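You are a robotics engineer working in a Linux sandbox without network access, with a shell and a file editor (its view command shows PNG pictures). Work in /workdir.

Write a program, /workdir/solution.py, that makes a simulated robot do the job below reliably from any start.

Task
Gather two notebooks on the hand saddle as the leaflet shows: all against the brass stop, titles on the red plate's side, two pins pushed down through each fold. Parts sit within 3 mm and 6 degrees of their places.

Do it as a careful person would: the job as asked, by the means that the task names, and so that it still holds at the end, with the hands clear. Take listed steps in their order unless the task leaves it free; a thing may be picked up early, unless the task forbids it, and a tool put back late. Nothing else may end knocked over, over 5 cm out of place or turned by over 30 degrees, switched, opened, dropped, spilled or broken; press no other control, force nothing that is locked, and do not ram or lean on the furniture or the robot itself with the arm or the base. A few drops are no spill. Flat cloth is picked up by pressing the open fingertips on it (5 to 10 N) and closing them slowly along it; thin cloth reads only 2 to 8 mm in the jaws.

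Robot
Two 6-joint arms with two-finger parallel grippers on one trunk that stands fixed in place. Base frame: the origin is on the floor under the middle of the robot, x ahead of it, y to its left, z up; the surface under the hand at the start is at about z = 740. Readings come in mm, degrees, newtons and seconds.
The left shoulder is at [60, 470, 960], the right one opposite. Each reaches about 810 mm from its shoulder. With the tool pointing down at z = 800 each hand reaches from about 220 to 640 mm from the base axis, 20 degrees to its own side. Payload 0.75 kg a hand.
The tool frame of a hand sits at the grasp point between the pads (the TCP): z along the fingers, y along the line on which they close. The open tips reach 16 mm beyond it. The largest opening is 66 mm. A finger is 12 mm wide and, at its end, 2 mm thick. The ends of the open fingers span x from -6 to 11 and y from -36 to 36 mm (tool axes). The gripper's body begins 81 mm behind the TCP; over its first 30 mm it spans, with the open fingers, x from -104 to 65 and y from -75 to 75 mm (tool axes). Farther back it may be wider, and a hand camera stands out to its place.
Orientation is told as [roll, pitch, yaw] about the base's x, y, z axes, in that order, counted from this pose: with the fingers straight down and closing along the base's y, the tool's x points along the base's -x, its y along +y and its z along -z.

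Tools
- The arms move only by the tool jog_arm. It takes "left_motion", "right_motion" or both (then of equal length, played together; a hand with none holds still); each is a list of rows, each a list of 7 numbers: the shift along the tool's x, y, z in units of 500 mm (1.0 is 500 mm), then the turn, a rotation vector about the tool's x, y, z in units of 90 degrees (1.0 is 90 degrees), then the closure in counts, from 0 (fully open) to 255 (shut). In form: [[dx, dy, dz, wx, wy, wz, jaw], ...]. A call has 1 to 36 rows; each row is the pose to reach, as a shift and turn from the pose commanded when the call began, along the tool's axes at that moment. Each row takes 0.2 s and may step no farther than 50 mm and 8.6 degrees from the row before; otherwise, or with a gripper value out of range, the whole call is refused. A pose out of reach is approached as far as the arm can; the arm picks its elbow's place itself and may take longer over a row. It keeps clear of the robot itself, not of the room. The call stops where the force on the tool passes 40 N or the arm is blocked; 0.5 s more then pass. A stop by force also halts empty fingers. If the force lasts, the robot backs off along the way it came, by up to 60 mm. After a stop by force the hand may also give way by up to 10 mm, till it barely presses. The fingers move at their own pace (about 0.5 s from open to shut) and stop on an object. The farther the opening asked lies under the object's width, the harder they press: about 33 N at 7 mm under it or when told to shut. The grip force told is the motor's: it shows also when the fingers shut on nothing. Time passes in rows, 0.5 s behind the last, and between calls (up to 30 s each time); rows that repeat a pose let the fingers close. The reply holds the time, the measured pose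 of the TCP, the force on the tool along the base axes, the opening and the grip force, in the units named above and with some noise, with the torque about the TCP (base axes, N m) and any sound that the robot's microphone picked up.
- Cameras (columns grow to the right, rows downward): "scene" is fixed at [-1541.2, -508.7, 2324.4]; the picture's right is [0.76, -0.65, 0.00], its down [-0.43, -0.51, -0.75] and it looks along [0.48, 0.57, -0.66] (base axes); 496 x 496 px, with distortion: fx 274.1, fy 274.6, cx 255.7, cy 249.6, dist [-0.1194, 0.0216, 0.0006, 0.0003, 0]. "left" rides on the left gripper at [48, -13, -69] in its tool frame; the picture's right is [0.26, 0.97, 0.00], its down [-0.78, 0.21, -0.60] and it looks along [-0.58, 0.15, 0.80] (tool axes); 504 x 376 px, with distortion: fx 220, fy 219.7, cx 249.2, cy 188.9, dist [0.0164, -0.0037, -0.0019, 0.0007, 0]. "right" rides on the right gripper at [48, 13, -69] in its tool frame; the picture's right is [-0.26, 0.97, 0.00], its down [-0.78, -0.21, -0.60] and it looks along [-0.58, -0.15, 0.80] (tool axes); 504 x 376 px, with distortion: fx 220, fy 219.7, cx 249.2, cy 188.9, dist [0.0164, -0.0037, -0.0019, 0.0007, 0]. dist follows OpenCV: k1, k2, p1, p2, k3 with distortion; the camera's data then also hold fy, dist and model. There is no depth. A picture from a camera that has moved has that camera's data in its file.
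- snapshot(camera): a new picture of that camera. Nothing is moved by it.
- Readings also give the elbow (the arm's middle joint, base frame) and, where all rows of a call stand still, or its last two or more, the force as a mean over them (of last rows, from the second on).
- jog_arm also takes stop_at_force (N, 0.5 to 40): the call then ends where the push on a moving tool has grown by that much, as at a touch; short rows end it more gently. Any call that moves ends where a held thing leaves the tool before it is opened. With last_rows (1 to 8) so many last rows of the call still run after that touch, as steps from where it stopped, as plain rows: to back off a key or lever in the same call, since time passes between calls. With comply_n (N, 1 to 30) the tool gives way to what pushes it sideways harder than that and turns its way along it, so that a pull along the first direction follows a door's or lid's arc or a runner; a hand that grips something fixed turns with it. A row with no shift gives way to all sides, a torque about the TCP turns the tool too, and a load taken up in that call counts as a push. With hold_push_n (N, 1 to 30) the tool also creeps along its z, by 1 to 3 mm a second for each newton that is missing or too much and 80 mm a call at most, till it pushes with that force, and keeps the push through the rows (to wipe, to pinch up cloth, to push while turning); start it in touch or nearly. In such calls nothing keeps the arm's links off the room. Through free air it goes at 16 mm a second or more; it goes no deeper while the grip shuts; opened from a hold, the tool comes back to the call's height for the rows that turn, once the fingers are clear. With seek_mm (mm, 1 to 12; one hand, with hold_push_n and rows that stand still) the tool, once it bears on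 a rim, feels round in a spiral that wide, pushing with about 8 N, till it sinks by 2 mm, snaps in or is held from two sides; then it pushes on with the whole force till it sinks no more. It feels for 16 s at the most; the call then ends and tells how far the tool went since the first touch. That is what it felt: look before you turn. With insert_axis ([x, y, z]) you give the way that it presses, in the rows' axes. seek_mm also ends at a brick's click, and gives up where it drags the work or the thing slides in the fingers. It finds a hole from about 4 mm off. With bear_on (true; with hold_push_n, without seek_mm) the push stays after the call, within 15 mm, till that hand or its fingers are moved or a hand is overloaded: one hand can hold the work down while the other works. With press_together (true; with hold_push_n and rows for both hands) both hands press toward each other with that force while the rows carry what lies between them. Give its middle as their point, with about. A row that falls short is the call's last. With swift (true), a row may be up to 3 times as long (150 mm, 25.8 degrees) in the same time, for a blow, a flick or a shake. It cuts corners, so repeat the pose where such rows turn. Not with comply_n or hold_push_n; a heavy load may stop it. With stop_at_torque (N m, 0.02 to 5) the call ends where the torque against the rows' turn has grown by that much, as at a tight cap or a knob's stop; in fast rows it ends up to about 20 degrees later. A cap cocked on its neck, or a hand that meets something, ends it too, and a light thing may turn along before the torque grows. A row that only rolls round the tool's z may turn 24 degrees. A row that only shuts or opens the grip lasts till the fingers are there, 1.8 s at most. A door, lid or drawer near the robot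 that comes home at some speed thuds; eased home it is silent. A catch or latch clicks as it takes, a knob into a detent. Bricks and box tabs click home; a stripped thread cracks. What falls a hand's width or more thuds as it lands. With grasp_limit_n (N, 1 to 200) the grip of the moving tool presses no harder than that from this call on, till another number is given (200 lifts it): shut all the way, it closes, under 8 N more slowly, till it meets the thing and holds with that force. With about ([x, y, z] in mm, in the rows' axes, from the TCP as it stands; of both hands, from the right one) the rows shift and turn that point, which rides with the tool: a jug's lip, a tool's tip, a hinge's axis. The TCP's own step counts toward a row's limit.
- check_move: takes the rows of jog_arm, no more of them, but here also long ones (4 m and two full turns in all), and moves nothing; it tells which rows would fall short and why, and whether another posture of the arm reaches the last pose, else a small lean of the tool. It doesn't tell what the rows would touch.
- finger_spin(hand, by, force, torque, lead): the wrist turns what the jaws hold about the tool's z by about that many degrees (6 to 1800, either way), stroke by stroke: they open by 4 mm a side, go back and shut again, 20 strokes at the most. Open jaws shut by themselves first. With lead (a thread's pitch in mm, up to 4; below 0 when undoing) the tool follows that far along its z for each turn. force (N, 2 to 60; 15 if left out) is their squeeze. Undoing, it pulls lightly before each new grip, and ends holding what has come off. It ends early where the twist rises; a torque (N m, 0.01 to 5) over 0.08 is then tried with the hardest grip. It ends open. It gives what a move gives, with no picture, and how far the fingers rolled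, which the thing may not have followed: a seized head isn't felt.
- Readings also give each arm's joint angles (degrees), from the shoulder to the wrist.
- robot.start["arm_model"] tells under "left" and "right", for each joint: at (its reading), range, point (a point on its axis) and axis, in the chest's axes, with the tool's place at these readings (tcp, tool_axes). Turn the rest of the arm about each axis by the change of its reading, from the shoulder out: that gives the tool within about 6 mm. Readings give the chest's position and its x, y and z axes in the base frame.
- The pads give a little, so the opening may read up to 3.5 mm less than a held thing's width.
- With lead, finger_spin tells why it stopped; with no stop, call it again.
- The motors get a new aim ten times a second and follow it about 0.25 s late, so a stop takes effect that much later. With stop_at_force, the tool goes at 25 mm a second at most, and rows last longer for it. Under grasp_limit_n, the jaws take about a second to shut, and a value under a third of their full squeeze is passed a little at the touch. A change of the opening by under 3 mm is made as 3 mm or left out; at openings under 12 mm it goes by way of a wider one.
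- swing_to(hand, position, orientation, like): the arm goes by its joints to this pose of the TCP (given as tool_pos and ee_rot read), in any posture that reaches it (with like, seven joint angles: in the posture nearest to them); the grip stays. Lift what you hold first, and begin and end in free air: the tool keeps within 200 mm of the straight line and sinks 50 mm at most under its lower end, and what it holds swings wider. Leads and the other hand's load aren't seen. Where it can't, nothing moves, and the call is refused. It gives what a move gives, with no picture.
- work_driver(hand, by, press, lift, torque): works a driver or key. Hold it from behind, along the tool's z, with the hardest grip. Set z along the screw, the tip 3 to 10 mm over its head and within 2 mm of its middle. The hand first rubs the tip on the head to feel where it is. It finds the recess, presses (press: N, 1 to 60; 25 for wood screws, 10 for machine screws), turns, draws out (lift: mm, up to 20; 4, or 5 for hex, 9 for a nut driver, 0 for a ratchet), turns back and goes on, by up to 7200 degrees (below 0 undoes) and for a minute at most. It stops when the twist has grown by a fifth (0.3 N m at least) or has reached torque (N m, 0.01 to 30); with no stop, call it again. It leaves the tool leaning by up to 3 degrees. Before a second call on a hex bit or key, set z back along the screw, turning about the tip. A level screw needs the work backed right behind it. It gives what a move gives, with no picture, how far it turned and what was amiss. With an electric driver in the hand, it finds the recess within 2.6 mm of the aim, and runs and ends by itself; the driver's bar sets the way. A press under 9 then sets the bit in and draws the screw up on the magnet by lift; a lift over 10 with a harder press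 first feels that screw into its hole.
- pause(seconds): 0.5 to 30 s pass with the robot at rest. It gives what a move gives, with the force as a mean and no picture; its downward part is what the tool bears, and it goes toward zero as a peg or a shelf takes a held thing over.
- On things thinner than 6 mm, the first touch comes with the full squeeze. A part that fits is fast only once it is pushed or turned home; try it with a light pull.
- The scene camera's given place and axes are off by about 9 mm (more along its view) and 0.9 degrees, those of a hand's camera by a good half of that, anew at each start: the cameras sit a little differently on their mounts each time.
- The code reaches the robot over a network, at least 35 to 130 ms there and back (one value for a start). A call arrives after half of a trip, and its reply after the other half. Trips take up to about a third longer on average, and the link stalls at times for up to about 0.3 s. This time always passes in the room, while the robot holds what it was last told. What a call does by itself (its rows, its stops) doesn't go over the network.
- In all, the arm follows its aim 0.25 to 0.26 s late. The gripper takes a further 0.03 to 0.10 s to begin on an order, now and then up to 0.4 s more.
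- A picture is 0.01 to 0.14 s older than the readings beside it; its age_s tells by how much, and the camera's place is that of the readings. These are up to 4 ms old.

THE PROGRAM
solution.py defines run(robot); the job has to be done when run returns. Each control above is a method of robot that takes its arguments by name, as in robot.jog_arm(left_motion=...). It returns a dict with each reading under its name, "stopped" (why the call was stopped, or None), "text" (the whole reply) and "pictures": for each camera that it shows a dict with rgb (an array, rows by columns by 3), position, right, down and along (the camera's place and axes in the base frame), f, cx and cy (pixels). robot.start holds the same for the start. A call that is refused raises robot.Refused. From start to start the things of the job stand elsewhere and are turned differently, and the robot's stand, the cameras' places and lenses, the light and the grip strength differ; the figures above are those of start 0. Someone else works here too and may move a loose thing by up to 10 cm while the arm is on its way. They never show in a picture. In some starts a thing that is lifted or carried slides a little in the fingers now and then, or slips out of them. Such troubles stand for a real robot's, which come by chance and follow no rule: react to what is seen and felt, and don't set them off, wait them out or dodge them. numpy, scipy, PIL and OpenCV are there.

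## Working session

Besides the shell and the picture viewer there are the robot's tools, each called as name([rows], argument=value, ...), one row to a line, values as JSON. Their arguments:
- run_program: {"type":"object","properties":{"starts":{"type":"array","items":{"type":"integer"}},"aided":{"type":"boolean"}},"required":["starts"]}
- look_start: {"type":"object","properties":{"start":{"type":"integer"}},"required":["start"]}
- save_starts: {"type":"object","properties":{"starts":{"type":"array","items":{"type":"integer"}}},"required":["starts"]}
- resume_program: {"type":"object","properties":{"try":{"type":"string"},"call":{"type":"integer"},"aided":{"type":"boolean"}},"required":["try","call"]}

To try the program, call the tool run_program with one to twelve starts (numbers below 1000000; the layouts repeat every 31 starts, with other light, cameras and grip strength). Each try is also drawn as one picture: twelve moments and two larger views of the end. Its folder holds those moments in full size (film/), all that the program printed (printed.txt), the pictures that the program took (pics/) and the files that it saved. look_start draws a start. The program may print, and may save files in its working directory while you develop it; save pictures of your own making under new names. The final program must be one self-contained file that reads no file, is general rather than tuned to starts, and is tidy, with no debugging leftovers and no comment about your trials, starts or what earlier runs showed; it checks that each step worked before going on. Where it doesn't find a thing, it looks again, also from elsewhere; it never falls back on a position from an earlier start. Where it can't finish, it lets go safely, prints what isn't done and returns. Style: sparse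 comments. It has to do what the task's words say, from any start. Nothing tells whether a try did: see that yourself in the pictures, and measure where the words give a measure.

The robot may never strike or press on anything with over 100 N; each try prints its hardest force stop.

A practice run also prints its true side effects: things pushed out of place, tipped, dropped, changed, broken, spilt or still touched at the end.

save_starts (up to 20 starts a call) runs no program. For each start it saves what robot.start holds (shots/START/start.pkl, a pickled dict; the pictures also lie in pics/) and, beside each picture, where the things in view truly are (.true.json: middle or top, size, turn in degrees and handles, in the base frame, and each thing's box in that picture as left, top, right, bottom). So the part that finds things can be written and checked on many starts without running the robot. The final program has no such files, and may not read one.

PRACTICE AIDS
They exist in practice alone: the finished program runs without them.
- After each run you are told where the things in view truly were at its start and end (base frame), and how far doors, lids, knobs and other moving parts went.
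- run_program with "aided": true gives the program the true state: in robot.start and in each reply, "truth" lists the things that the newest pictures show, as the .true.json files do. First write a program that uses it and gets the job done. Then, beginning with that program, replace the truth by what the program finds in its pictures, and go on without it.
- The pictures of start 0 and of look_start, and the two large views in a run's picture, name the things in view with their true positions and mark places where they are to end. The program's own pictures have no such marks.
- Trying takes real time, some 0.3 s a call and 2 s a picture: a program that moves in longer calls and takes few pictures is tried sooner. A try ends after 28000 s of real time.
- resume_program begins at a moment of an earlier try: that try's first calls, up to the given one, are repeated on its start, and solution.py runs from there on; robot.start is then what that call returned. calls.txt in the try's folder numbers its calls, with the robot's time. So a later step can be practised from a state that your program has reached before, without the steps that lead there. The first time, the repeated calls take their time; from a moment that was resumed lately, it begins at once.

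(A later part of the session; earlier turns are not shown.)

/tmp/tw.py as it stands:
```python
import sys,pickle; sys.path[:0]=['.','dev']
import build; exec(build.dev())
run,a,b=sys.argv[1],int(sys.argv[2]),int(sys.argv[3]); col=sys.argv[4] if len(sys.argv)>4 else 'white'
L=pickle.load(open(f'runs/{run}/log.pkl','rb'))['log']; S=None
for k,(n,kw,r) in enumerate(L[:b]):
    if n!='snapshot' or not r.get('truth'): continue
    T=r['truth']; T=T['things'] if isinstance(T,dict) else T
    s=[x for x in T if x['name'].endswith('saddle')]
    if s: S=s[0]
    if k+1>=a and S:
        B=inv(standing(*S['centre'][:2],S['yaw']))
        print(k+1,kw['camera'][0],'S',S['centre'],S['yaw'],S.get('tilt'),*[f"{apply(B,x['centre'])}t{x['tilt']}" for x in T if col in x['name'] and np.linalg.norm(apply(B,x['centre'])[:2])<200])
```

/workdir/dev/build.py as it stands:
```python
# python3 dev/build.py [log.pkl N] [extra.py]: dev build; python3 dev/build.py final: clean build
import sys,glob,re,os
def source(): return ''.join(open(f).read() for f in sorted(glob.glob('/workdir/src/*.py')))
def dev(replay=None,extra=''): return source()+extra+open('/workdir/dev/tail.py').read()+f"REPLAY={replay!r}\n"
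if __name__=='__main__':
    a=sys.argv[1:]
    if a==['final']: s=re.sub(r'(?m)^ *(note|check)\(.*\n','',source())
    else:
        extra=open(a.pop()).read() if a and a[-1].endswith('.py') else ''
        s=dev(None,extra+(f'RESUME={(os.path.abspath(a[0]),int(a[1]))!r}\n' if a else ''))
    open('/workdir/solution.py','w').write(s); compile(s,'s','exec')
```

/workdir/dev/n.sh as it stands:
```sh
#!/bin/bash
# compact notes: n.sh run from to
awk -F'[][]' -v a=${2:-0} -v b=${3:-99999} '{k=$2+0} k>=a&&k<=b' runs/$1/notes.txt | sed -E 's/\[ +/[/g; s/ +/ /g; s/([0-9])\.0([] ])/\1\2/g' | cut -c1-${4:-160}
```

```bash
cd /workdir; dev/n.sh 056_start173 92 135 150 | grep -v "facing"; python3 /tmp/tw.py 056_start173 92 470 white | awk '{k=$8 $9 $10 $11 $12 $13 $14; if(k!=p) print; p=k}' | cut -c1-120 | head -30
```

```text
[92] pick white sup1.00/61 S0.89/132 est[75 0 84] rpy[-0 0 -0] true[74.2 0.3 84] y0 t0
[92] pushed gap 1.0
[92] slide plan white section left 11.3 along44 across-0 off41 cam+1
[94] pick white sup1.00/35 S0.92/52 est[-75.2 -0 84] rpy[-0 -0 0] true[-75.6 -0.8 84] y0 t0
[96] pick white sup0.88/16 S0.95/106 est[-74.7 0 84] rpy[-0.1 -0 0] true[-75.6 -0.8 84] y0 t0
[99] drag 12.3 [41.6 -0.6 80.2]
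[100] drag 12 [49 -0 88.3] 0.7 [18.5 -14.9 -2.3] [36.4 52.6 48.2 29.1 41.7 -41.6]
[103] pick white sup1.00/34 S0.88/60 est[-88.2 0.3 84] rpy[-0.1 0 -0] true[-89 0.9 84] y0 t0
[103] pushed gap 14.2
[105] odd white0.00/22
[105] pick white sup1.00/23 S0.96/108 est[-87.9 0.3 84] rpy[-0.1 -0.1 0] true[-89 0.9 84] y0 t0
[106] drag 7.2 [38.9 -0.6 80.3]
[107] STOPPED stopped in row 9 (left hand): the held thing left the tool; the commanded pose is now the measured one
[108] drag 0 [59.9 1.4 91.8] 13.9 [-5.5 3.3 -1.5] [36.5 52.2 48.6 29.8 41.1 -42]
[111] pick white sup1.00/34 S0.96/55 est[-76.3 0.1 84] rpy[-0 0 -0] true[-76.9 0.1 84] y0 t0
[111] pushed gap 2.3
[113] odd white0.00/36
[113] pick white sup0.00/0 S0.97/105 est[-76.2 0.1 84] rpy[-0.1 -0 -0] true[-76.9 0.1 84] y0 t0
[113] TROUBLE the white section is not where it was
[135] survey [2.5, 2.5, 2.5] [1.5, 1.7, 1.5, 1.7, 1.5, 1.6, 1.5, 1.5, 1.4, 1.5, 1.5, 1.5, 1.5]
[135] slide plan white section right 11.9 along-12 across30 off-10 cam+1
92 l S [568.0, 19.0, 824.0] 117.0 0 [74.2  0.3 84.0]t0 [-75.6  -0.8  84.0]t0
103 l S [568.0, 19.0, 824.0] 118.0 0 [89.0 -0.9 84.0]t0 [-89.0   0.9  84.0]t0
105 l S [568.0, 19.0, 824.0] 118.0 0 [88.1 -0.4 84.0]t0 [-89.0   0.9  84.0]t0
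111 l S [567.0, 19.0, 824.0] 118.0 0 [123.9  -1.3  84.0]t0 [-76.9   0.1  84.0]t0
146 r S [568.0, 19.0, 824.0] 117.0 0 [121.7   0.9  84.0]t0 [-76.9  -1.2  84.0]t0
156 r S [568.0, 19.0, 824.0] 117.0 0 [115.8   0.5  84.0]t0 [-74.7  -1.2  84.0]t0
170 l S [568.0, 19.0, 824.0] 117.0 0 [113.6   0.5  84.0]t0 [-74.7  -1.2  84.0]t0
214 l S [568.0, 19.0, 824.0] 117.0 0 [111.4   0.5  84.0]t1 [-74.7  -1.2  84.0]t0
218 l S [568.0, 19.0, 824.0] 117.0 0 [107.8   0.1  84.0]t0 [-75.6  -0.8  84.0]t0
270 r S [568.0, 19.0, 824.0] 117.0 0 [107.8   0.1  84.0]t0 [-74.7  -1.2  84.0]t0
280 r S [568.0, 19.0, 824.0] 117.0 0 [107.8   0.1  84.0]t0 [-75.6  -0.8  84.0]t0
290 r S [568.0, 19.0, 824.0] 117.0 0 [107.8   0.1  84.0]t0 [-74.7  -1.2  84.0]t0
304 l S [568.0, 19.0, 824.0] 117.0 0 [107.8   0.1  84.0]t0 [-75.6  -0.8  84.0]t0
335 l S [568.0, 19.0, 824.0] 117.0 0 [107.8   0.1  84.0]t0 [-74.7  -1.2  84.0]t0
352 l S [568.0, 19.0, 824.0] 117.0 0 [106.9   0.5  84.0]t1 [-74.7  -1.2  84.0]t0
356 l S [568.0, 19.0, 824.0] 117.0 0 [105.5   0.1  84.0]t0 [-74.7  -1.2  84.0]t0
365 l S [568.0, 19.0, 824.0] 117.0 0 [103.3   0.1  84.0]t0 [-74.7  -1.2  84.0]t0
405 l S [568.0, 19.0, 824.0] 117.0 0 [101.1   0.1  84.0]t0 [-74.7  -1.2  84.0]t0
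417 l S [569.0, 19.0, 824.0] 117.0 0 [98.4  1.5 84.0]t0 [-74.2  -0.3  84.0]t0
425 l S [569.0, 19.0, 824.0] 117.0 0 [97.9  0.6 84.0]t0 [-75.1   0.1  84.0]t0
```

```bash
cd /workdir; export OMP_NUM_THREADS=1 OPENBLAS_NUM_THREADS=1; dev/n.sh 056_start160 505 515 150 | grep -v "facing"; dev/n.sh 056_start160 270 333 150 | grep "drag\|pushed\|plan"; SRC=src_v15 timeout 400 python3 dev/rp.py 1.3 2 056_start160 514 056_start169 414 056_start139 286 056_start161 140 >/dev/null 2>&1
```

```text
[505] left purple sup0.89/45 S0.86/84 est[102.7 0.1 96] rpy[0 0 -0] true[101.5 -0.8 96] y0 t0
[505] slide plan purple cover left 0 along20 across-0 off-5 cam-1
[507] pick purple sup0.96/56 S0.96/103 est[102 -0.1 96] rpy[0.1 0 -0] true[101.5 -0.8 96] y0 t0
[509] pick purple sup0.92/75 S0.86/74 est[102.1 -0.1 96] rpy[0.1 0 0] true[101.5 -0.8 96] y0 t0
[510] drag 9.9 [-5.1 1.6 75.5]
[511] drag 9.6 [-41.6 -0.1 77.9] 28.1 [-10.5 7.2 2.6] [33.2 41.1 61.4 7.6 59.8 147.3]
[514] pick purple sup0.68/56 S0.94/139 est[75.3 -0.1 96] rpy[0.1 -0 0] true[99.3 -0.7 97] y0 t1
[514] pushed gap 1.3
[514] plan teal cover -1 left 15.4 False LEAF along-40 across20 off-65 cam+1 [0 -0 176.3 -141.5 292.6 -0.9]
[270] slide plan yellow section left 0.1 along20 across-0 off-5 cam-1
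[276] drag 6 [-6.8 1.6 81.6]
[277] drag 5.7 [-38.1 -2.7 84] 24.3 [-10.7 8.3 4.2] [33.1 41.3 61.6 7.5 59 147.6]
[280] pushed gap 21.6
[285] drag 7 [-4.7 1.6 79.7]
[286] drag 6.2 [-35.1 -3 82.9] 21.7 [-11.8 8.4 6] [33.1 41.6 61.2 7.2 59.5 147.9]
[289] pushed gap 19.7
[294] drag 6.8 [-6.2 1.5 80.5]
[295] drag 5.7 [-33.2 -3.5 83.7] 20.2 [-12.5 9.9 6.9] [33.2 41.1 62.1 6.9 58.6 148.1]
[298] pushed gap 18.7
[302] drag 6.2 [-5.5 1.4 81.1]
[303] drag 5.5 [-31.5 -3.2 84.3] 19.1 [-11.3 9.4 5.3] [33 41.2 61.6 7.4 59.5 147.7]
[306] pushed gap 17.0
[311] drag 8.3 [-5 1.5 78.2]
[312] drag 6.5 [-28.3 -3.2 82.4] 17.4 [-13 10.8 6.1] [33 40.7 63 7.4 58.2 147.7]
[315] pushed gap 15.6
[315] slide plan yellow section left 1.2 along20 across-0 off-5 cam+1
[320] drag 10.9 [-3.3 -0.5 75.3]
[321] drag 10.9 [-27.1 -4.9 77.2] 16.9 [-10.6 8.9 4.2] [33.4 42.2 60.9 7.1 58.8 -31.7]
[324] pushed gap 5.5
[329] drag 7.5 [-3.9 -1.1 79.3]
[330] drag 6.2 [-19.8 -4.5 81.7] 7.8 [-11.8 9.2 3.8] [33.7 43.1 58 6.2 61.6 -30.8]
[333] pushed gap 0.4
[333] slide plan white section left 7.3 along36 across6 off26 cam+1
```

View /tmp/a.png

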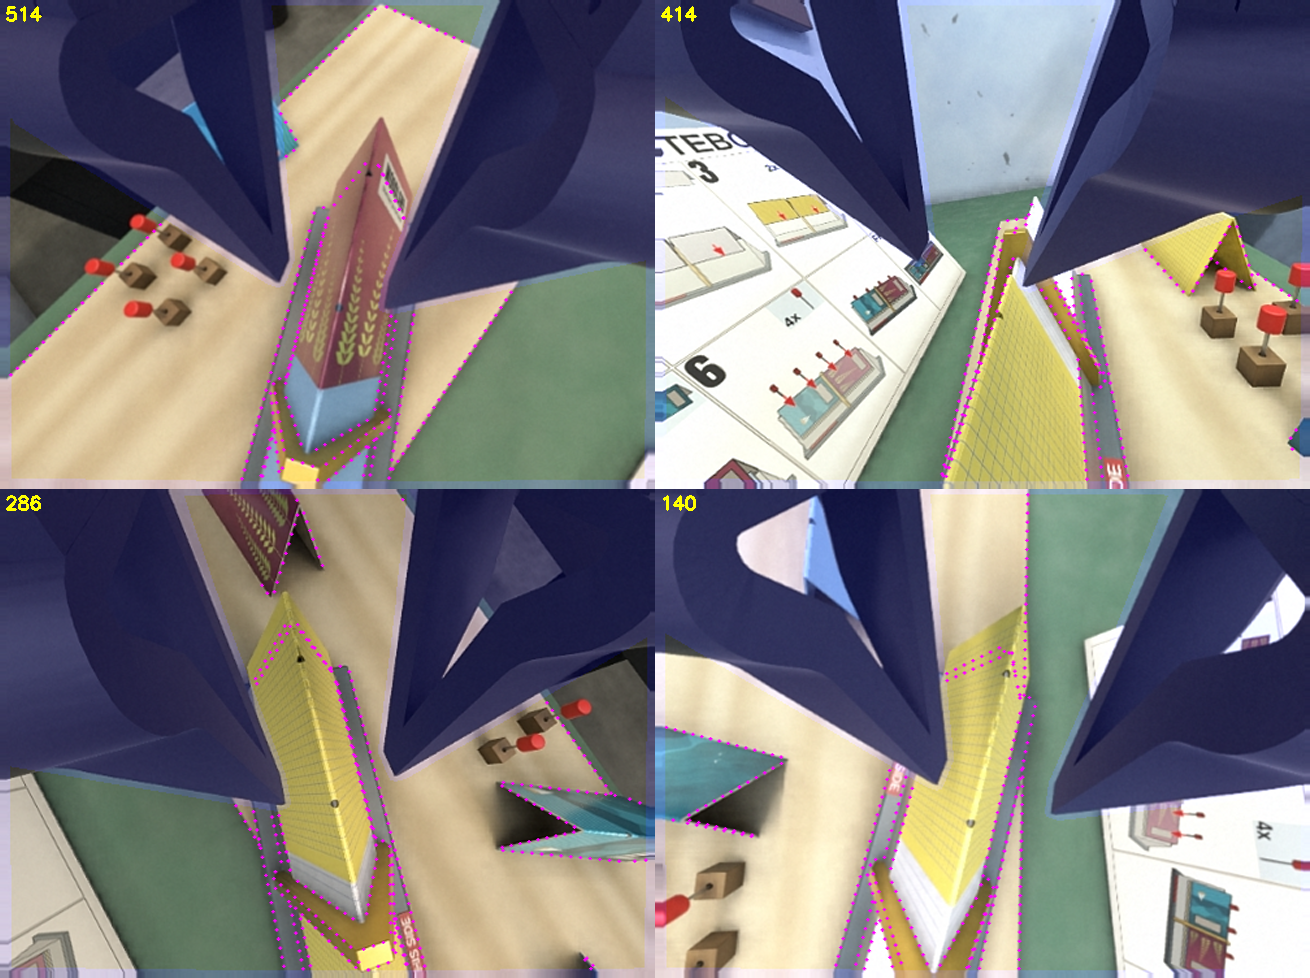

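```bash
cd /workdir; wc -l src/*.py; ls dev; cat dev/build.py
```

```text
   297 src/a_geom.py
   719 src/b_vision.py
   313 src/c_motion.py
   264 src/d_plan.py
   724 src/e_job.py
  2317 total
ba0.py
ba1.py
base.py
boxcal.py
build.py
col.py
col2.py
dr.py
dump.py
e1.py
e10.py
e11.py
e12.py
e2.py
e3.py
e4.py
e5.py
e6.py
e7.py
e8.py
e9.py
ed.py
fb.py
fing.py
fing2.py
fit0.py
fr.py
g1.py
g10.py
g11.py
g12.py
g13.py
g2.py
g3.py
g4.py
g5.py
g6.py
g7.py
g8.py
g9.py
h1.py
hv.py
im.py
k1.py
k2.py
mont.py
n.sh
ov0.py
p1.py
pl.sh
q7.py
rp.py
s.py
s.sh
show.py
states.py
sv.py
sv2.py
sv3.py
t1.py
t2.py
t3.py
t4.py
t5.py
t6.py
t7.py
t8.py
t9.py
tail.py
top.py
x1.py
x2.py
x3.py
# python3 dev/build.py [log.pkl N] [extra.py]: dev build; python3 dev/build.py final: clean build
import sys,glob,re,os
def source(): return ''.join(open(f).read() for f in sorted(glob.glob('/workdir/src/*.py')))
def dev(replay=None,extra=''): return source()+extra+open('/workdir/dev/tail.py').read()+f"REPLAY={replay!r}\n"
if __name__=='__main__':
    a=sys.argv[1:]
    if a==['final']: s=re.sub(r'(?m)^ *(note|check)\(.*\n','',source())
    else:
        extra=open(a.pop()).read() if a and a[-1].endswith('.py') else ''
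        s=dev(None,extra+(f'RESUME={(os.path.abspath(a[0]),int(a[1]))!r}\n' if a else ''))
    open('/workdir/solution.py','w').write(s); compile(s,'s','exec')
```

```bash
cd /workdir; cat src/a_geom.py src/b_vision.py
```

```text
"""Gathers two notebooks on the hand saddle and pins them through their folds.

Lengths are in mm and angles in degrees. The hand cameras fit edge models of the
things; one filter keeps their poses together with the errors of both arms.
"""
import copy
import itertools
from collections import namedtuple
from contextlib import suppress

import cv2
import numpy as np
from scipy.ndimage import gaussian_filter1d
from scipy.optimize import least_squares, linear_sum_assignment
from scipy.spatial import ConvexHull
from scipy.spatial.transform import Rotation

HANDS = ("left", "right")
SIDE = {"left": 1, "right": -1}
TABLE_Z, BOARD_Z = 740.0, 752.0
UPPER_ARM, FOREARM, HAND_LENGTH = np.array([59.55, 0, 300]), 300.0, 199.75
TIP = np.array([3.2, 0, 16])
OPEN = 66.0
REACH, STEADY_REACH = 598.0, 587.0  # from shoulder to wrist; a straighter arm wanders
JOINT_LOW, JOINT_HIGH = np.array([-175, -104, 2, -175, 0, -175]), np.array([175, 70, 178, 175, 126, 175])

FOLDS = ("section", "cover")
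FOLD_LENGTH, FOLD_HEIGHT, FOLD_HOLE = 140.0, 86.0, 35.0
RIDGE_Z, STOP_HALF = 122.4, 4.0
SEAT_HEIGHTS = (41.0, 45.0, 49.0, 53.0)
HOLE_Z, PIN_SEAT_Z = SEAT_HEIGHTS[-1] + FOLD_HEIGHT, 157.0
PIN_LENGTH, PIN_HEAD, SHAFT_RADIUS, BLOCK_Z = 60.0, 16.0, 1.2, 774.0
SLOPE = np.tan(np.radians(20))


class Trouble(Exception):
    """A step did not work and may be tried again."""


class Impasse(Exception):
    """The job cannot go on."""


def expect(condition, trouble):
    if not condition:
        raise Trouble(trouble)


# ---------------------------------------------------------------- geometry

def pose(rot=np.eye(3), pos=(0, 0, 0)):
    m = np.eye(4)
    m[:3, :3], m[:3, 3] = rot, pos
    return m


def shift(x=0.0, y=0.0, z=0.0):
    return pose(pos=(x, y, z))


def turn(axis, angle):
    c, s = np.cos(np.radians(angle)), np.sin(np.radians(angle))
    i, j = (axis + 1) % 3, (axis + 2) % 3
    m = np.eye(4)
    m[i, i], m[i, j], m[j, i], m[j, j] = c, -s, s, c
    return m


def twist(v):
    return pose(Rotation.from_rotvec(v[:3], degrees=True).as_matrix(), v[3:])


def untwist(m):
    return np.r_[Rotation.from_matrix(m[:3, :3]).as_rotvec(degrees=True), m[:3, 3]]


def inv(m):
    return pose(m[:3, :3].T, -m[:3, :3].T @ m[:3, 3])


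def apply(m, points):
    return np.asarray(points, float) @ m[:3, :3].T + m[:3, 3]


def blend(a, b, t):
    step = untwist(inv(a) @ b)
    return a @ twist(step * t)


def unit(v):
    return v / np.maximum(np.linalg.norm(v, axis=-1, keepdims=True), 1e-9)


def heading(m):
    return np.degrees(np.arctan2(m[1, 0], m[0, 0]))


def standing(x, y, yaw, z=BOARD_Z):
    return shift(x, y, z) @ turn(2, yaw)


def grid(*axes):
    return np.stack(np.meshgrid(*axes, indexing="ij"), -1).reshape(-1, len(axes)).astype(float)


DOWN = turn(1, 180)


def pointing(pos, yaw, lean=0.0):
    """Tool pose, fingers down; a positive lean takes the wrist to the camera's side."""
    return shift(*pos) @ turn(2, yaw) @ DOWN @ turn(1, -lean)


def shoulder(hand):
    return np.array([60.0, 470.0 * SIDE[hand], 960.0])


def links(hand, q):
    s = -SIDE[hand]
    upper = shift(*shoulder(hand)) @ turn(2, s * q[0]) @ turn(1, q[1])
    elbow = upper @ shift(*UPPER_ARM) @ turn(1, q[2])
    wrist = elbow @ shift(z=FOREARM) @ turn(2, s * q[3]) @ turn(1, q[4])
    return upper, elbow, wrist, wrist @ turn(2, s * q[5]) @ shift(z=HAND_LENGTH)


def forward(hand, q):
    return links(hand, q)[3]


def wrist_offset(hand, m):
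    return m[..., :3, 3] - HAND_LENGTH * m[..., :3, 2] - shoulder(hand)


def stretch(hand, m):
    return np.linalg.norm(wrist_offset(hand, m), axis=-1)


def joints(hand, m):
    """Joint angles, elbow up, for one tool pose or a stack of them."""
    s, w = -SIDE[hand], wrist_offset(hand, m)
    upper, crank = np.linalg.norm(UPPER_ARM), np.arctan2(UPPER_ARM[0], UPPER_ARM[2])
    bend = np.arccos(np.clip(((w * w).sum(-1) - upper ** 2 - FOREARM ** 2) / (2 * upper * FOREARM), -1, 1))
    lift = (np.arctan2(np.hypot(w[..., 0], w[..., 1]), w[..., 2])
            - np.arctan2(FOREARM * np.sin(bend), upper + FOREARM * np.cos(bend)))
    pan = np.arctan2(w[..., 1], w[..., 0])
    r = np.swapaxes(Rotation.from_euler("ZY", np.stack([pan, lift + bend], -1)).as_matrix(), -1, -2) @ m[..., :3, :3]
    return np.degrees(np.stack([s * pan, lift - crank, bend + crank, s * np.arctan2(r[..., 1, 2], r[..., 0, 2]),
                                np.arccos(np.clip(r[..., 2, 2], -1, 1)), s * np.arctan2(r[..., 2, 1], -r[..., 2, 0])], -1))


def within_reach(hand, m, limit=REACH + 2):
    """The pose, leant about its TCP toward the shoulder as far as is needed to reach it."""
    for _ in range(8):
        excess = stretch(hand, m) - limit
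        if excess < 0.05:
            break
        axis = np.cross(m[:3, 2], unit(wrist_offset(hand, m)))
        angle = min(excess / HAND_LENGTH / max(np.linalg.norm(axis), 0.2), 0.3)
        m = pose(Rotation.from_rotvec(unit(axis) * angle).as_matrix() @ m[:3, :3], m[:3, 3])
    return m


def gravity_load(hand, q):
    """Rough weight torque (N m) on each joint."""
    upper, elbow, wrist, tool = links(hand, q)
    masses = [(8.0, upper[:3, 3] / 2 + elbow[:3, 3] / 2), (7.4, elbow[:3, 3] * 0.45 + wrist[:3, 3] * 0.55),
              (7.4, tool[:3, 3] - 120 * tool[:3, 2])]
    load = np.zeros(6)
    for k, (j, link) in enumerate(((1, upper), (2, elbow), (4, wrist))):
        arm = sum(weight * (at - link[:3, 3]) for weight, at in masses[k:])
        load[j] = (arm[0] * link[1, 1] - arm[1] * link[0, 1]) / 1000
    return load


def read_pose(reply, hand):
    rot = Rotation.from_euler("xyz", reply[hand + "_ee_rot"], degrees=True).as_matrix()
    return pose(rot, reply[hand + "_tool_pos"]) @ DOWN


def camera_pose(picture):
    u, _, vt = np.linalg.svd(np.array([picture["right"], picture["down"], picture["along"]], float).T)
    return pose(u @ vt, picture["position"])


def climb(score, mean, spread, rounds=8, count=600):
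    """Cross-entropy search for the arguments with the highest score."""
    rng = np.random.default_rng(0)
    mean, spread = np.array(mean, float), np.array(spread, float)
    best, top, floor = mean, -np.inf, spread * 0.03
    for _ in range(rounds):
        tries = mean + rng.normal(size=(count, len(mean))) * spread
        tries[0] = best
        scores = score(tries)
        order = np.argsort(-scores)
        best, top = tries[order[0]], scores[order[0]]
        elite = tries[order[:max(8, count // 30)]]
        mean, spread = elite[:len(elite) // 2].mean(0), 0.8 * elite.std(0) + 0.15 * spread + floor
    return best, top


# ---------------------------------------------------------------- shapes

class Shape:
    """Edges with the normals of their two faces, the triangles that hide things, and convex hulls."""

    def __init__(self, *prisms):
        self.edges, self.face_a, self.face_b, self.crease, self.triangles = (
            np.concatenate(part) for part in zip(*prisms))
        self.hulls = [hull(part[0].reshape(-1, 3)) for part in prisms]


def hull(points):
    """Rows of normal and offset, so that the largest product with a point is about its distance."""
    normals = np.unique(np.r_[ConvexHull(points).equations[:, :3], np.eye(3), -np.eye(3)].round(5), axis=0)
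    return np.c_[normals, -(points @ normals.T).max(0)]


def prism(profile, x0, x1, place=np.eye(4), creases=(True, True), caps=True):
    a = np.array(profile, float)
    b, n = np.roll(a, -1, 0), len(a)
    normal = unit(np.c_[np.zeros(n), (b - a)[:, 1], -(b - a)[:, 0]]) @ place[:3, :3].T
    along = np.tile(place[:3, 0], (n, 1))
    a0, a1, b0, b1 = (apply(place, np.c_[np.full(n, x), p]) for p in (a, b) for x in (x0, x1))
    edges = np.concatenate([np.stack(pair, 1) for pair in ((a0, a1), (a0, b0), (a1, b1))])
    triangles = [np.stack((a0, a1, b1), 1), np.stack((a0, b1, b0), 1)]
    if caps:
        triangles += [np.array([(p[0], p[i], p[i + 1]) for i in range(1, n - 1)]) for p in (a0, a1)]
    return (edges, np.r_[normal, normal, normal], np.r_[np.roll(normal, 1, 0), -along, along],
            np.repeat(creases, (n, 2 * n)), np.concatenate(triangles))


def mirrored(half):
    return list(half) + [(-y, z) for y, z in half[::-1] if y]


def fold_shape(foot, card):
    outline = mirrored([(foot - card * 0.94, 0), (foot, card * 0.34), (1.41, 85.0), (0.83, 85.75), (0, FOLD_HEIGHT)])
    return Shape(prism(outline + [(0, 84.4)], -FOLD_LENGTH / 2, FOLD_LENGTH / 2, creases=(False, False), caps=False))


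def ring(radius, count=16):
    angles = np.arange(count) * 2 * np.pi / count
    return np.c_[np.cos(angles), np.sin(angles)] * radius


SHAPES = {
    "board": Shape(prism(mirrored([(160, -12), (160, 0)]), -420, 420)),
    "saddle": Shape(prism(mirrored([(54.6, 0), (54.6, 12.6)]), -164.4, 164.4),
                    prism(mirrored([(40.7, 12.6), (1.3, RIDGE_Z)]), -154.8, 154.8),
                    prism(mirrored([(52.5, 12.6), (7.1, 144)]), -3.7, 3.7)),
    "section": fold_shape(32.4, 1.2),
    "cover": fold_shape(32.0, 0.9),
    "pin": Shape(prism(ring(6.4), -PIN_HEAD + 0.15, -0.15, turn(1, -90), creases=(False, False))),
}
TABLE = np.array([(0, 0, 1, -TABLE_Z)])
LEAFLET = hull(np.r_[grid((-300, 300), (220, 520), [-12]), grid((-300, 300), (365, 520), [280])])
AROUND_BOARD = [LEAFLET, hull(grid((-900, -585), (-20, 520), (-12, 280))), np.array([(-1, 0, 0, 640)])]
ROBOT = [hull(grid((-300, 180), (-650, 650), (740, 840)))] + [hull(grid((0, 130), (400 * s, 540 * s), (840, 1000))) for s in (1, -1)]
PIN_BLOCK = hull(grid((-12, 12), (-12, 12), (-PIN_LENGTH, -38)))


def hidden(eye, points, triangles):
    rays, a = points - eye, triangles[:, 0]
    e1, e2, s = triangles[:, 1] - a, triangles[:, 2] - a, eye - a
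    det = -rays @ np.cross(e1, e2).T
    det[np.abs(det) < 1e-9] = 1e-9
    q = np.cross(s, e1)
    u, v, t = rays @ np.cross(e2, s).T / det, rays @ q.T / det, (e2 * q).sum(1) / det
    ahead = (1 - t) * np.linalg.norm(rays, axis=1)[:, None] > 1.0
    return ((u >= 0) & (v >= 0) & (u + v <= 1) & (t > 0) & ahead).any(1)


def finger_hulls(opening):
    """Convex pieces of both fingers, in the tool's frame."""
    blade = [(-1.7, 0, 16), (8.1, 0, 16), (8.1, 2.5, 16), (-1.7, 2.5, 16),
             (-24, 5.8, -45), (20.5, 5.8, -45), (20.5, 28.5, -45), (-24, 28.5, -45)]
    root = [(-19, 4.5, -30), (17.5, 4.5, -30), (17.5, 22, -30), (10, 38, -42), (0, 45, -52),
            (-30, 6, -70), (22, 6, -70), (20, 52, -70), (-30, 52, -70)]
    return [(np.array(piece, float) + (0, opening / 2 - 0.2, 0)) * (1, s, 1) for s in (1, -1) for piece in (blade, root)]


BODY_BOXES = [grid(*spans) for spans in (((-32, 32), (-75, 75), (-111, -72)), ((-104, 65), (-32, 32), (-125, -81)),
                                         ((34, 66), (-32, 32), (-81, -58)), ((-42, 42), (-42, 42), (-235, -125)))]


def finger_outline(opening):
    """Points on the outline of both fingertips, their tangents and a point inside the finger."""
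    y = opening / 2 - 0.2
    lines = [((-1.7, y, 16), (-14.65, y + 3.5, -19), 12), ((-1.7, y, 16), (8.1, y, 16), 5),
             ((8.1, y + 2.33, 16), (13.1, y + 13.1, -9), 12)]
    rows = []
    for s in (1, -1):
        for a, b, count in lines:
            a, b = np.multiply(a, (1, s, 1)), np.multiply(b, (1, s, 1))
            rows += [(a + t * (b - a), unit(b - a), (3, s * (y + 2), 2)) for t in np.linspace(0.15, 0.85, count)]
    return [np.array(column, float) for column in zip(*rows)]


# ---------------------------------------------------------------- pictures

GATED = {"red": 0.1, "white": 0.45, "yellow": 0.45, "blue": 0.45, "teal": 0.55, "purple": 0.45}
PRINTED = ("teal", "purple")
Marks = namedtuple("Marks", "owner points tangents share shaft colour")


def ramp(value, low, high):
    return np.clip((value - low) / (high - low), 0, 1)


def disc(size):
    return cv2.getStructuringElement(cv2.MORPH_ELLIPSE, (size, size))


class View:
    """An undistorted picture of a hand camera with the readings that belong to it."""

    def __init__(self, hand, picture, readings, openings):
        self.hand, self.readings, self.openings = hand, readings, openings
        self.f, self.centre = picture["f"], np.array([picture["cx"], picture["cy"]])
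        rgb = np.asarray(picture["rgb"], np.float32)
        self.size = np.array(rgb.shape[1::-1])
        lens = np.array([[self.f, 0, picture["cx"]], [0, picture.get("fy", self.f), picture["cy"]], [0, 0, 1]])
        ideal = lens.copy()
        ideal[1, 1] = self.f
        maps = cv2.initUndistortRectifyMap(lens, np.array(picture.get("dist", np.zeros(5)), float), None, ideal,
                                           rgb.shape[1::-1], cv2.CV_32FC1)
        self.image = np.clip(cv2.remap(rgb, *maps, cv2.INTER_CUBIC, borderMode=cv2.BORDER_REPLICATE), 0, 255)
        self.clear = np.zeros(rgb.shape[:2], np.uint8)
        self.clear[(maps[0] > 3) & (maps[0] < self.size[0] - 4) & (maps[1] > 3) & (maps[1] < self.size[1] - 4)] = 1
        self.clear[[0, -1]] = self.clear[:, [0, -1]] = 0
        soft = cv2.GaussianBlur(self.image, (0, 0), 1.0) + 8
        self.tone = 100 * np.log(np.dstack([soft[..., 0] / soft[..., 1], soft[..., 2] / soft[..., 1], soft.max(2)]))
        self.camera, self.wood, self.maps = None, None, {}

    def project(self, points, camera=None):
        camera = self.camera if camera is None else camera
        p = (points - camera[:3, 3]) @ camera[:3, :3]
        depth = p[..., 2:]
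        return np.where(depth > 5, self.f * p[..., :2] / np.maximum(depth, 5) + self.centre, -1e4)

    def at(self, image, pixels):
        p = np.clip(pixels + 0.5, 0, self.size - 1).astype(int)
        return image[p[..., 1], p[..., 0]]

    def blank(self, pieces, margin):
        """Marks as hidden what convex pieces, given in the camera's frame, cover."""
        mask = np.zeros_like(self.clear)
        for p in (piece for piece in pieces if piece[:, 2].max() > 20):
            pixels = self.f * p[:, :2] / np.maximum(p[:, 2:], 4) + self.centre
            cv2.fillConvexPoly(mask, cv2.convexHull(np.round(pixels).astype(np.int32)), 1)
        self.clear[cv2.dilate(mask, disc(margin)) > 0] = 0

    def mask_fingers(self, mount):
        self.blank([apply(inv(mount), piece) for piece in finger_hulls(self.openings[self.hand])], 9)

    def colour(self, name):
        """How well each pixel suits a colour (0 to 1), judged against the board's wood."""
        if name not in self.maps:
            self.maps[name] = self.rate(name).astype(np.float32)
            if name in PRINTED:
                self.maps[name] = cv2.morphologyEx(self.maps[name], cv2.MORPH_CLOSE, disc(21))
        return self.maps[name]

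    def rate(self, name):
        if isinstance(name, tuple):
            return np.max([self.colour(one) for one in name], 0)
        if name == "edge":
            soft = cv2.GaussianBlur(self.image, (0, 0), 1.0)
            slope = np.sqrt(sum(cv2.Sobel(soft, cv2.CV_32F, *d) ** 2 for d in ((1, 0), (0, 1))).sum(2)) / 8
            return cv2.GaussianBlur(ramp(slope, 3, 14), (0, 0), 1.0)
        if name == "line":
< truncated lines 372-746 >
...     self.nudge(x)
                continue
            reach = np.clip(3 * doubt, 2, limit)
            offset, weight = view.find_edges(pixels, normals, reach, marks)
            noise = 0.3 ** 2 + (0.2 * view.f / depth) ** 2
            wanted, new = offset + jac @ x, x
            for k in range(6):
                miss = wanted - jac @ new
                w = weight * marks.share / noise / (1 + miss ** 2 / np.maximum(noise * 1.5, (reach / (2 + k)) ** 2)) ** 2
                gain = np.eye(len(x)) + self.cov @ (jac.T @ (jac * w[:, None]))
                new = np.linalg.solve(gain, self.cov @ (jac.T @ (w * wanted)))
            cov = np.linalg.solve(gain, self.cov)
            self.nudge(new - x)
            x = new
            good = (weight > 0.2) & (np.abs(wanted - jac @ x) < 0.4 + 1.2 * np.sqrt(noise))
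            for number, thing in enumerate(things):
                own = marks.owner == number
                thing.samples, thing.support = own.sum(), good[own].sum() / max(own.sum(), 1)
        self.cov = (cov + cov.T) / 2
        self.aim(view)

    def forget_posture(self, hand):
        q, rest = self.readings[hand], self.index[hand][21:]
        keep = 0.97 * np.exp(-np.abs(q - self.seen_at.get(hand, q)).max() / 25)
        self.seen_at[hand] = q
        self.errors[hand] = self.errors[hand] * np.r_[np.ones(21), np.full(6, keep)]
        self.cov[rest] *= keep
        self.cov[:, rest] *= keep
        self.cov[rest, rest] += (1 - keep ** 2) * self.ARM_SPREAD[21:] ** 2

    def judge_light(self, view):
        points = apply(self.frame(self.things[0]), grid(np.arange(-405, 406, 15), np.arange(-145, 146, 15), [0]))
        tones = view.at(view.tone, view.project(points[self.visible(view, points)]))
        tones = tones[wooden(tones)]
        if len(tones) > 40:
            self.wood[view.hand] = np.r_[np.median(tones[:, :2], 0), np.percentile(tones[:, 2], 60)]
        view.wood, view.maps = self.wood.get(view.hand, np.array([10.0, -21, 528])), {}

    def colour_share(self, view, thing, points, colour):
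        """Mean suitability of the visible ones among a thing's points, and their share."""
        points = apply(self.frame(thing), points)
        seen = points[self.visible(view, points)]
        return (view.at(view.colour(colour), view.project(seen)).mean() if len(seen) else 0.0), len(seen) / len(points)

    def blue_end(self, view, cover):
        """Whether the teal cover's fitted inner end is really that of the blue section, which passes for teal in shade."""
        rims = [apply(self.frame(cover), leaf_points([x], np.arange(6, 80, 4))) for x in (68.5, 67.5, 66.5, 59)]
        seen = np.all([self.visible(view, rim) for rim in rims], 0)
        tones = np.array([view.at(view.tone[..., 1], view.project(rim[seen])) for rim in rims])
        return cover.colour == "teal" and (tones[:3].max(0) - tones[3] > 9.5).sum() > 4 + seen.sum() / 8

    def near_flank(self, view, x, offsets, depths):
        """Pixels on the cover's side that faces the camera, by their way from the hole at x, and the scale there."""
        frame, points = self.frame(self.things[1]) @ shift(x, 0, HOLE_Z - FOLD_HEIGHT), leaf_points(offsets, depths)
        eye = apply(inv(frame), view.camera[:3, 3])
        return view.project(apply(frame, points[points[:, 1] * eye[1] > 0])), view.f / np.linalg.norm(eye - points[0])

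    def notch(self, view, x):
        """How far along the ridge the cover's dark hole is seen from x; None if it does not show."""
        offsets = np.arange(-8, 8.1, 0.25)
        pixels = self.near_flank(view, x, offsets, (0, 0.5, 1, 1.5))[0].astype(np.float32).reshape(len(offsets), -1, 2)
        light = cv2.remap(view.image.max(2), pixels[..., 0], pixels[..., 1], cv2.INTER_CUBIC).mean(1)
        dark = gaussian_filter1d(np.maximum(1 - light / max(np.median(light), 1), 0), 4) * (abs(offsets) < 4.6)
        return offsets[dark.argmax()] if dark.max() > 0.25 and view.at(view.clear, pixels[16:-16]).all() else None

    def shaft_outside(self, view, x, depth):
        """Whether a pin's shaft shows in front of the cover, down to this depth under the hole at x."""
        pixels, scale = self.near_flank(view, x, [0], np.linspace(5, np.clip(depth, 6, 16), 8))
        across = unit(pixels[-1] - pixels[0])[::-1] * (-1, 1) * scale
        pixels = pixels + np.arange(-11, 11.1, 0.5)[:, None, None] * across
        hue = np.where(view.at(view.clear, pixels), view.at(view.tone[..., 0], pixels), np.nan)
        left, right = np.nan_to_num(hue[6:-6] - hue[:-12]), np.nan_to_num(hue[6:-6] - hue[12:])
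        streak = np.percentile(np.minimum(abs(left), abs(right)) * (left * right > 0), (25, 50), 1).max(1)
        note("outside", streak.round()) if streak[1] > 24 else 0
        return (streak > (16, 27)).all()

    def judge_facing(self, view, thing):
        """Adds to the evidence that the title or the red plate lies on the thing's -y side."""
        if thing.kind == "saddle":
            points, normal, colour = grid(np.arange(-138, -55, 4), (-44, -48, -52), [12.7]), (0, 0, 1), "plate"
        else:
            points, normal, colour = leaf_points(np.arange(35, 57, 3), np.arange(18, 54, 5)), (0, -0.94, 0.34), "label"
            points = points[points[:, 1] < 0] - (0, 0.5, 0)
        for sign, side in ((1, np.eye(4)), (-1, turn(2, 180))):
            sight = apply(inv(self.frame(thing) @ side), view.camera[:3, 3]) - points.mean(0)
            clarity = min(max(unit(sight) @ normal - 0.15, 0) * 600 / np.linalg.norm(sight), 1)
            shown, share = np.array([self.colour_share(view, thing, apply(side @ shift(x), points), colour)
                                     for x in (0, -24, -12, 12)]).T
            evidence = (share * ramp(shown, 0.3, 0.6)).max() - 0.6 * share[0] * ramp(-shown.max(), -0.3, -0.1)
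            thing.facing = np.clip(thing.facing + sign * clarity * evidence, -2.5, 2.5)


# ---------------------------------------------------------------- finding things

def leaf_points(xs, depths):
    """Points on both outer faces of a fold, by their depth under the ridge."""
    g = grid(xs, (-1, 1), depths)
    return np.c_[g[:, 0], g[:, 1] * (1.1 + g[:, 2] * SLOPE), FOLD_HEIGHT - g[:, 2]]


def template(kind, colour):
    """Groups of points with the colour that they should show and their weight."""
    if kind == "saddle":
        g = grid((-145, -100, -55, 55, 100, 145), (-1, 1), (15, 60, 100))
        stop = grid([0], (-1, 1), (8, 35, 60, 85, 110))
        rim = np.r_[grid(np.linspace(-150, 150, 9), [0], [RIDGE_Z]), grid(np.linspace(-150, 150, 7), (-55, 55), [5]),
                    grid((-165, 165), (-35, 0, 35), [5])]
        return [(np.c_[g[:, 0], g[:, 1] * g[:, 2] * SLOPE, RIDGE_Z - g[:, 2]], colour, 0.6),
                (np.c_[stop[:, 0], stop[:, 1] * (2 + stop[:, 2] * SLOPE), 144 - stop[:, 2]], "brass", 0.8),
                (rim, "edge", 0.6)]
    if kind == "pin":
        head = np.array([(0, 0, -2), (0, 0, -8), (0, 0, -14), (4, 0, -8), (-4, 0, -8), (0, 4, -8), (0, -4, -8)], float)
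        return [(head, "red", 1.6), (np.c_[ring(24, 6), np.full(6, -8)], "red", -0.6)]
    rim = np.r_[leaf_points((-70, 70), (15, 43, 70)), leaf_points((-50, -17, 17, 50), [FOLD_HEIGHT]),
                grid((-50, -17, 17, 50), [0], [FOLD_HEIGHT])]
    beyond = np.r_[leaf_points((-84, 84), (10, 45, 80)), grid((-50, 0, 50), [0], [FOLD_HEIGHT + 22])]
    return [(leaf_points((-64, -32, 0, 32, 64), (7, 43, 79)), colour, 1.3), (rim, "edge", 0.7), (beyond, colour, -0.5)]


def rests(tries, z):
    """Rotations and positions for rows of x, y, yaw and, if given, pitch, roll and rise."""
    full = np.pad(tries, ((0, 0), (0, 6 - tries.shape[1])))
    return Rotation.from_euler("ZYX", full[:, 2:5], degrees=True).as_matrix(), np.c_[full[:, :2], z + full[:, 5]]


def match(views, groups, rots, places):
    total = 0
    for points, colour, weight in groups:
        world = (points @ rots.transpose(0, 2, 1) + places[:, None]).astype(np.float32)
        seen, shown = 0, 0
        for view in views:
            pixels = view.project(world, view.camera.astype(np.float32))
            clear = view.at(view.clear, pixels)
            seen, shown = seen + clear.sum(1), shown + (clear * view.at(view.colour(colour), pixels)).sum(1)
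        total = total + weight * shown / (seen + 0.25 * len(points))
    return total


def refine(views, groups, guess, spread, tilts):
    """Score and pose of the best match near a guess."""
    def score(tries):
        return match(views, groups, *rests(tries, guess[2, 3]))

    first = np.r_[guess[:2, 3], Rotation.from_matrix(guess[:3, :3]).as_euler("ZYX", degrees=True), 0]
    best, top = climb(score, first, (spread, spread, 6, 0, 0, 0), 5, 200)
    if tilts:
        tilted, higher = climb(score, best - (0, 0, 0, 0, 0, 2), (5, 5, 3, 4, 7, 3), 9, 300)
        if higher > top + 0.06 and (np.hypot(*tilted[3:5]) > 3.5 or tilted[5] < TABLE_Z - BOARD_Z + 2):
            best, top = tilted, higher
    rots, places = rests(best[None], guess[2, 3])
    return top, pose(rots[0], places[0])


def search(views, kind, colour, centre, count, z=BOARD_Z):
    """Likely poses of a thing round the board's centre, each with its score (about 1.5 when right)."""
    groups = template(kind, colour)
    step, apart = (5, 25) if kind == "pin" else (12, 55)
    spots = grid(*[np.arange(c - e, c + e + 1, step) for c, e in zip(centre, (290, 560))])
    probe = {"pin": groups[:1], "saddle": groups[1:2]}.get(kind, [(grid([0], [0], (25, 50, 75)), colour, 1)])
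    merit = match(views, probe, *rests(np.c_[spots, np.zeros(len(spots))], z))
    spots = spots[np.argsort(-merit)[:220 * count]]
    yaws = [0] if kind == "pin" else np.arange(0, 180, 12)
    tries = np.c_[np.repeat(spots, len(yaws), 0), np.tile(yaws, len(spots))]
    merit, found = match(views, groups, *rests(tries, z)), []
    for _ in range(count + 2):
        first = tries[merit.argmax()]
        merit[np.linalg.norm(tries[:, :2] - first[:2], axis=1) < apart] = -9
        found.append(refine(views, groups, standing(*first, z), 0.6 * step, kind in FOLDS))
    return found


def stray_heads(views, centre, count):
    """Scores and poses of pin heads at any height."""
    groups, found = template("pin", "red"), []
    for z in np.arange(TABLE_Z + 14, BOARD_Z + 215, 14):
        for top, m in distinct(search(views, "pin", "red", centre, count, z), 18):
            if top > 0.5:
                place, top = climb(lambda tries: match(views, groups, np.eye(3)[None], tries), m[:3, 3], np.full(3, 5.0), 5, 150)
                found.append((top, shift(*place)))
    return found


def pin_poses(views, head):
    """The likeliest poses of a pin whose head is at about this place."""
    shaft = grid([0], [0], np.linspace(3 - PIN_LENGTH, -PIN_HEAD - 4, 10))
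    groups = [(points + (0, 0, PIN_HEAD / 2), colour, weight) for points, colour, weight in (
        (np.concatenate([np.c_[ring(5, 6), np.full(6, z)] for z in (-1.5, 1.5 - PIN_HEAD)]), "red", 1.5),
        (np.concatenate([np.c_[ring(11, 6), np.full(6, z)] for z in (3, -3 - PIN_HEAD)]), "red", -1),
        (shaft, "line", 1.5))]

    def frames(tries):
        return Rotation.from_euler("ZY", tries[:, 3:], degrees=True).as_matrix(), tries[:, :3]

    def score(tries):
        return match(views, groups, *frames(tries))

    ways = grid(np.arange(0, 360, 4), np.arange(3, 92, 4))
    head = climb(lambda tries: score(np.c_[tries, np.zeros((len(tries), 2))]), head, np.full(3, 4.0), 6, 300)[0]
    tries = np.c_[np.tile(head, (len(ways), 1)), ways]
    merit, axes, poses = score(tries), frames(tries)[0][:, :, 2], []
    for _ in range(4):
        first = merit.argmax()
        merit[axes @ axes[first] > 0.9] = -9
        best, top = climb(score, tries[first], (1.5, 1.5, 1.5, 3, 3), 7, 300)
        poses.append((top, pose(frames(best[None])[0][0], best[:3]) @ shift(z=PIN_HEAD / 2)))
    return sorted(poses, key=lambda item: -item[0])


def distinct(found, apart):
    kept = []
    for top, m in sorted(found, key=lambda item: -item[0]):
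        if all(np.linalg.norm(m[:2, 3] - other[:2, 3]) > apart for _, other in kept):
            kept.append((top, m))
    return kept


def wooden(tones):
    return (tones[..., 0] > -4) & (tones[..., 0] < 26) & (tones[..., 1] > -40) & (tones[..., 1] < -6) & (tones[..., 2] > 450)


def board_border(view, hue):
    """Rays through the pixels where bright wood of this hue meets the green table."""
    red, blue, light = np.moveaxis(view.tone, -1, 0)
    wood = wooden(view.tone) & (np.abs(red - hue[0]) < 7) & (blue - hue[1] < 6.5) & (blue - hue[1] > -12)
    table = (red < -9) & (red > -36) & (blue > -32) & (blue < -4) & (light > 370)
    wood, table = (cv2.dilate(light * cv2.erode((m & (view.clear > 0)).astype(np.uint8), np.ones((5, 5))), np.ones((9, 9)))
                   for m in (wood, table))
    pixels = np.argwhere((table > 0) & (wood > table + 15) & (view.clear > 0))[::12, ::-1]
    return unit(np.c_[pixels - view.centre, np.full(len(pixels), view.f)])


def find_board(scene, views):
    """The board's pose; also sets a first guess of the joint zeros."""
    hues = {}
    for hand in HANDS:
        tones = np.concatenate([view.tone[wooden(view.tone) & (view.clear > 0)] for view in views if view.hand == hand])
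        expect(len(tones) > 1000, "the board is not in sight")
        hues[hand] = np.median(tones[tones[:, 2] > np.median(tones[:, 2])], 0)
    borders = [board_border(view, hues[view.hand]) for view in views]
    outward = np.array([(1, 0, 0), (0, 1, 0), (-1, 0, 0), (0, -1, 0)], float)
    half = np.array([420.0, 160, 420, 160])

    def misses(x):
        for k, hand in enumerate(HANDS):
            scene.errors[hand][:6] = x[3 + 6 * k:9 + 6 * k]
        back, parts = inv(standing(*x[:3])), []
        for view, rays in zip(views, borders):
            scene.aim(view)
            camera = back @ view.camera
            eye, rays = camera[:3, 3], rays @ camera[:3, :3].T
            ground = eye + rays * (eye[2] / np.maximum(-rays[:, 2:], 0.1))
            side = (ground @ outward.T - half).argmax(1)
            edge = outward * half[:, None] - np.outer(outward @ eye > half, (0, 0, BOARD_Z - TABLE_Z))
            planes = unit(np.cross(edge - eye, np.cross(outward, (0, 0, 1))))
            parts.append(view.f * (rays * planes[side]).sum(1))
        return np.concatenate(parts)

    def cost(x, scale):
        m = misses(x) / scale
        return np.r_[m / np.sqrt(1 + m ** 2), 1.5 * x[3:] / np.tile(scene.ARM_SPREAD[:6], 2)]

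    best = None
    for place in ((470, 20), (540, 90), (430, -50)):
        x = np.r_[place, -90, np.zeros(12)]
        for scale in (40, 15, 6, 3):
            fit = least_squares(cost, x, args=(scale,), x_scale=np.r_[8, 8, np.ones(13)], max_nfev=12)
            x = fit.x
        best = fit if best is None or fit.cost < best.cost else best
        if np.mean(np.abs(misses(best.x)) < 4) > 0.8:
            break
    return standing(*best.x[:3])
```

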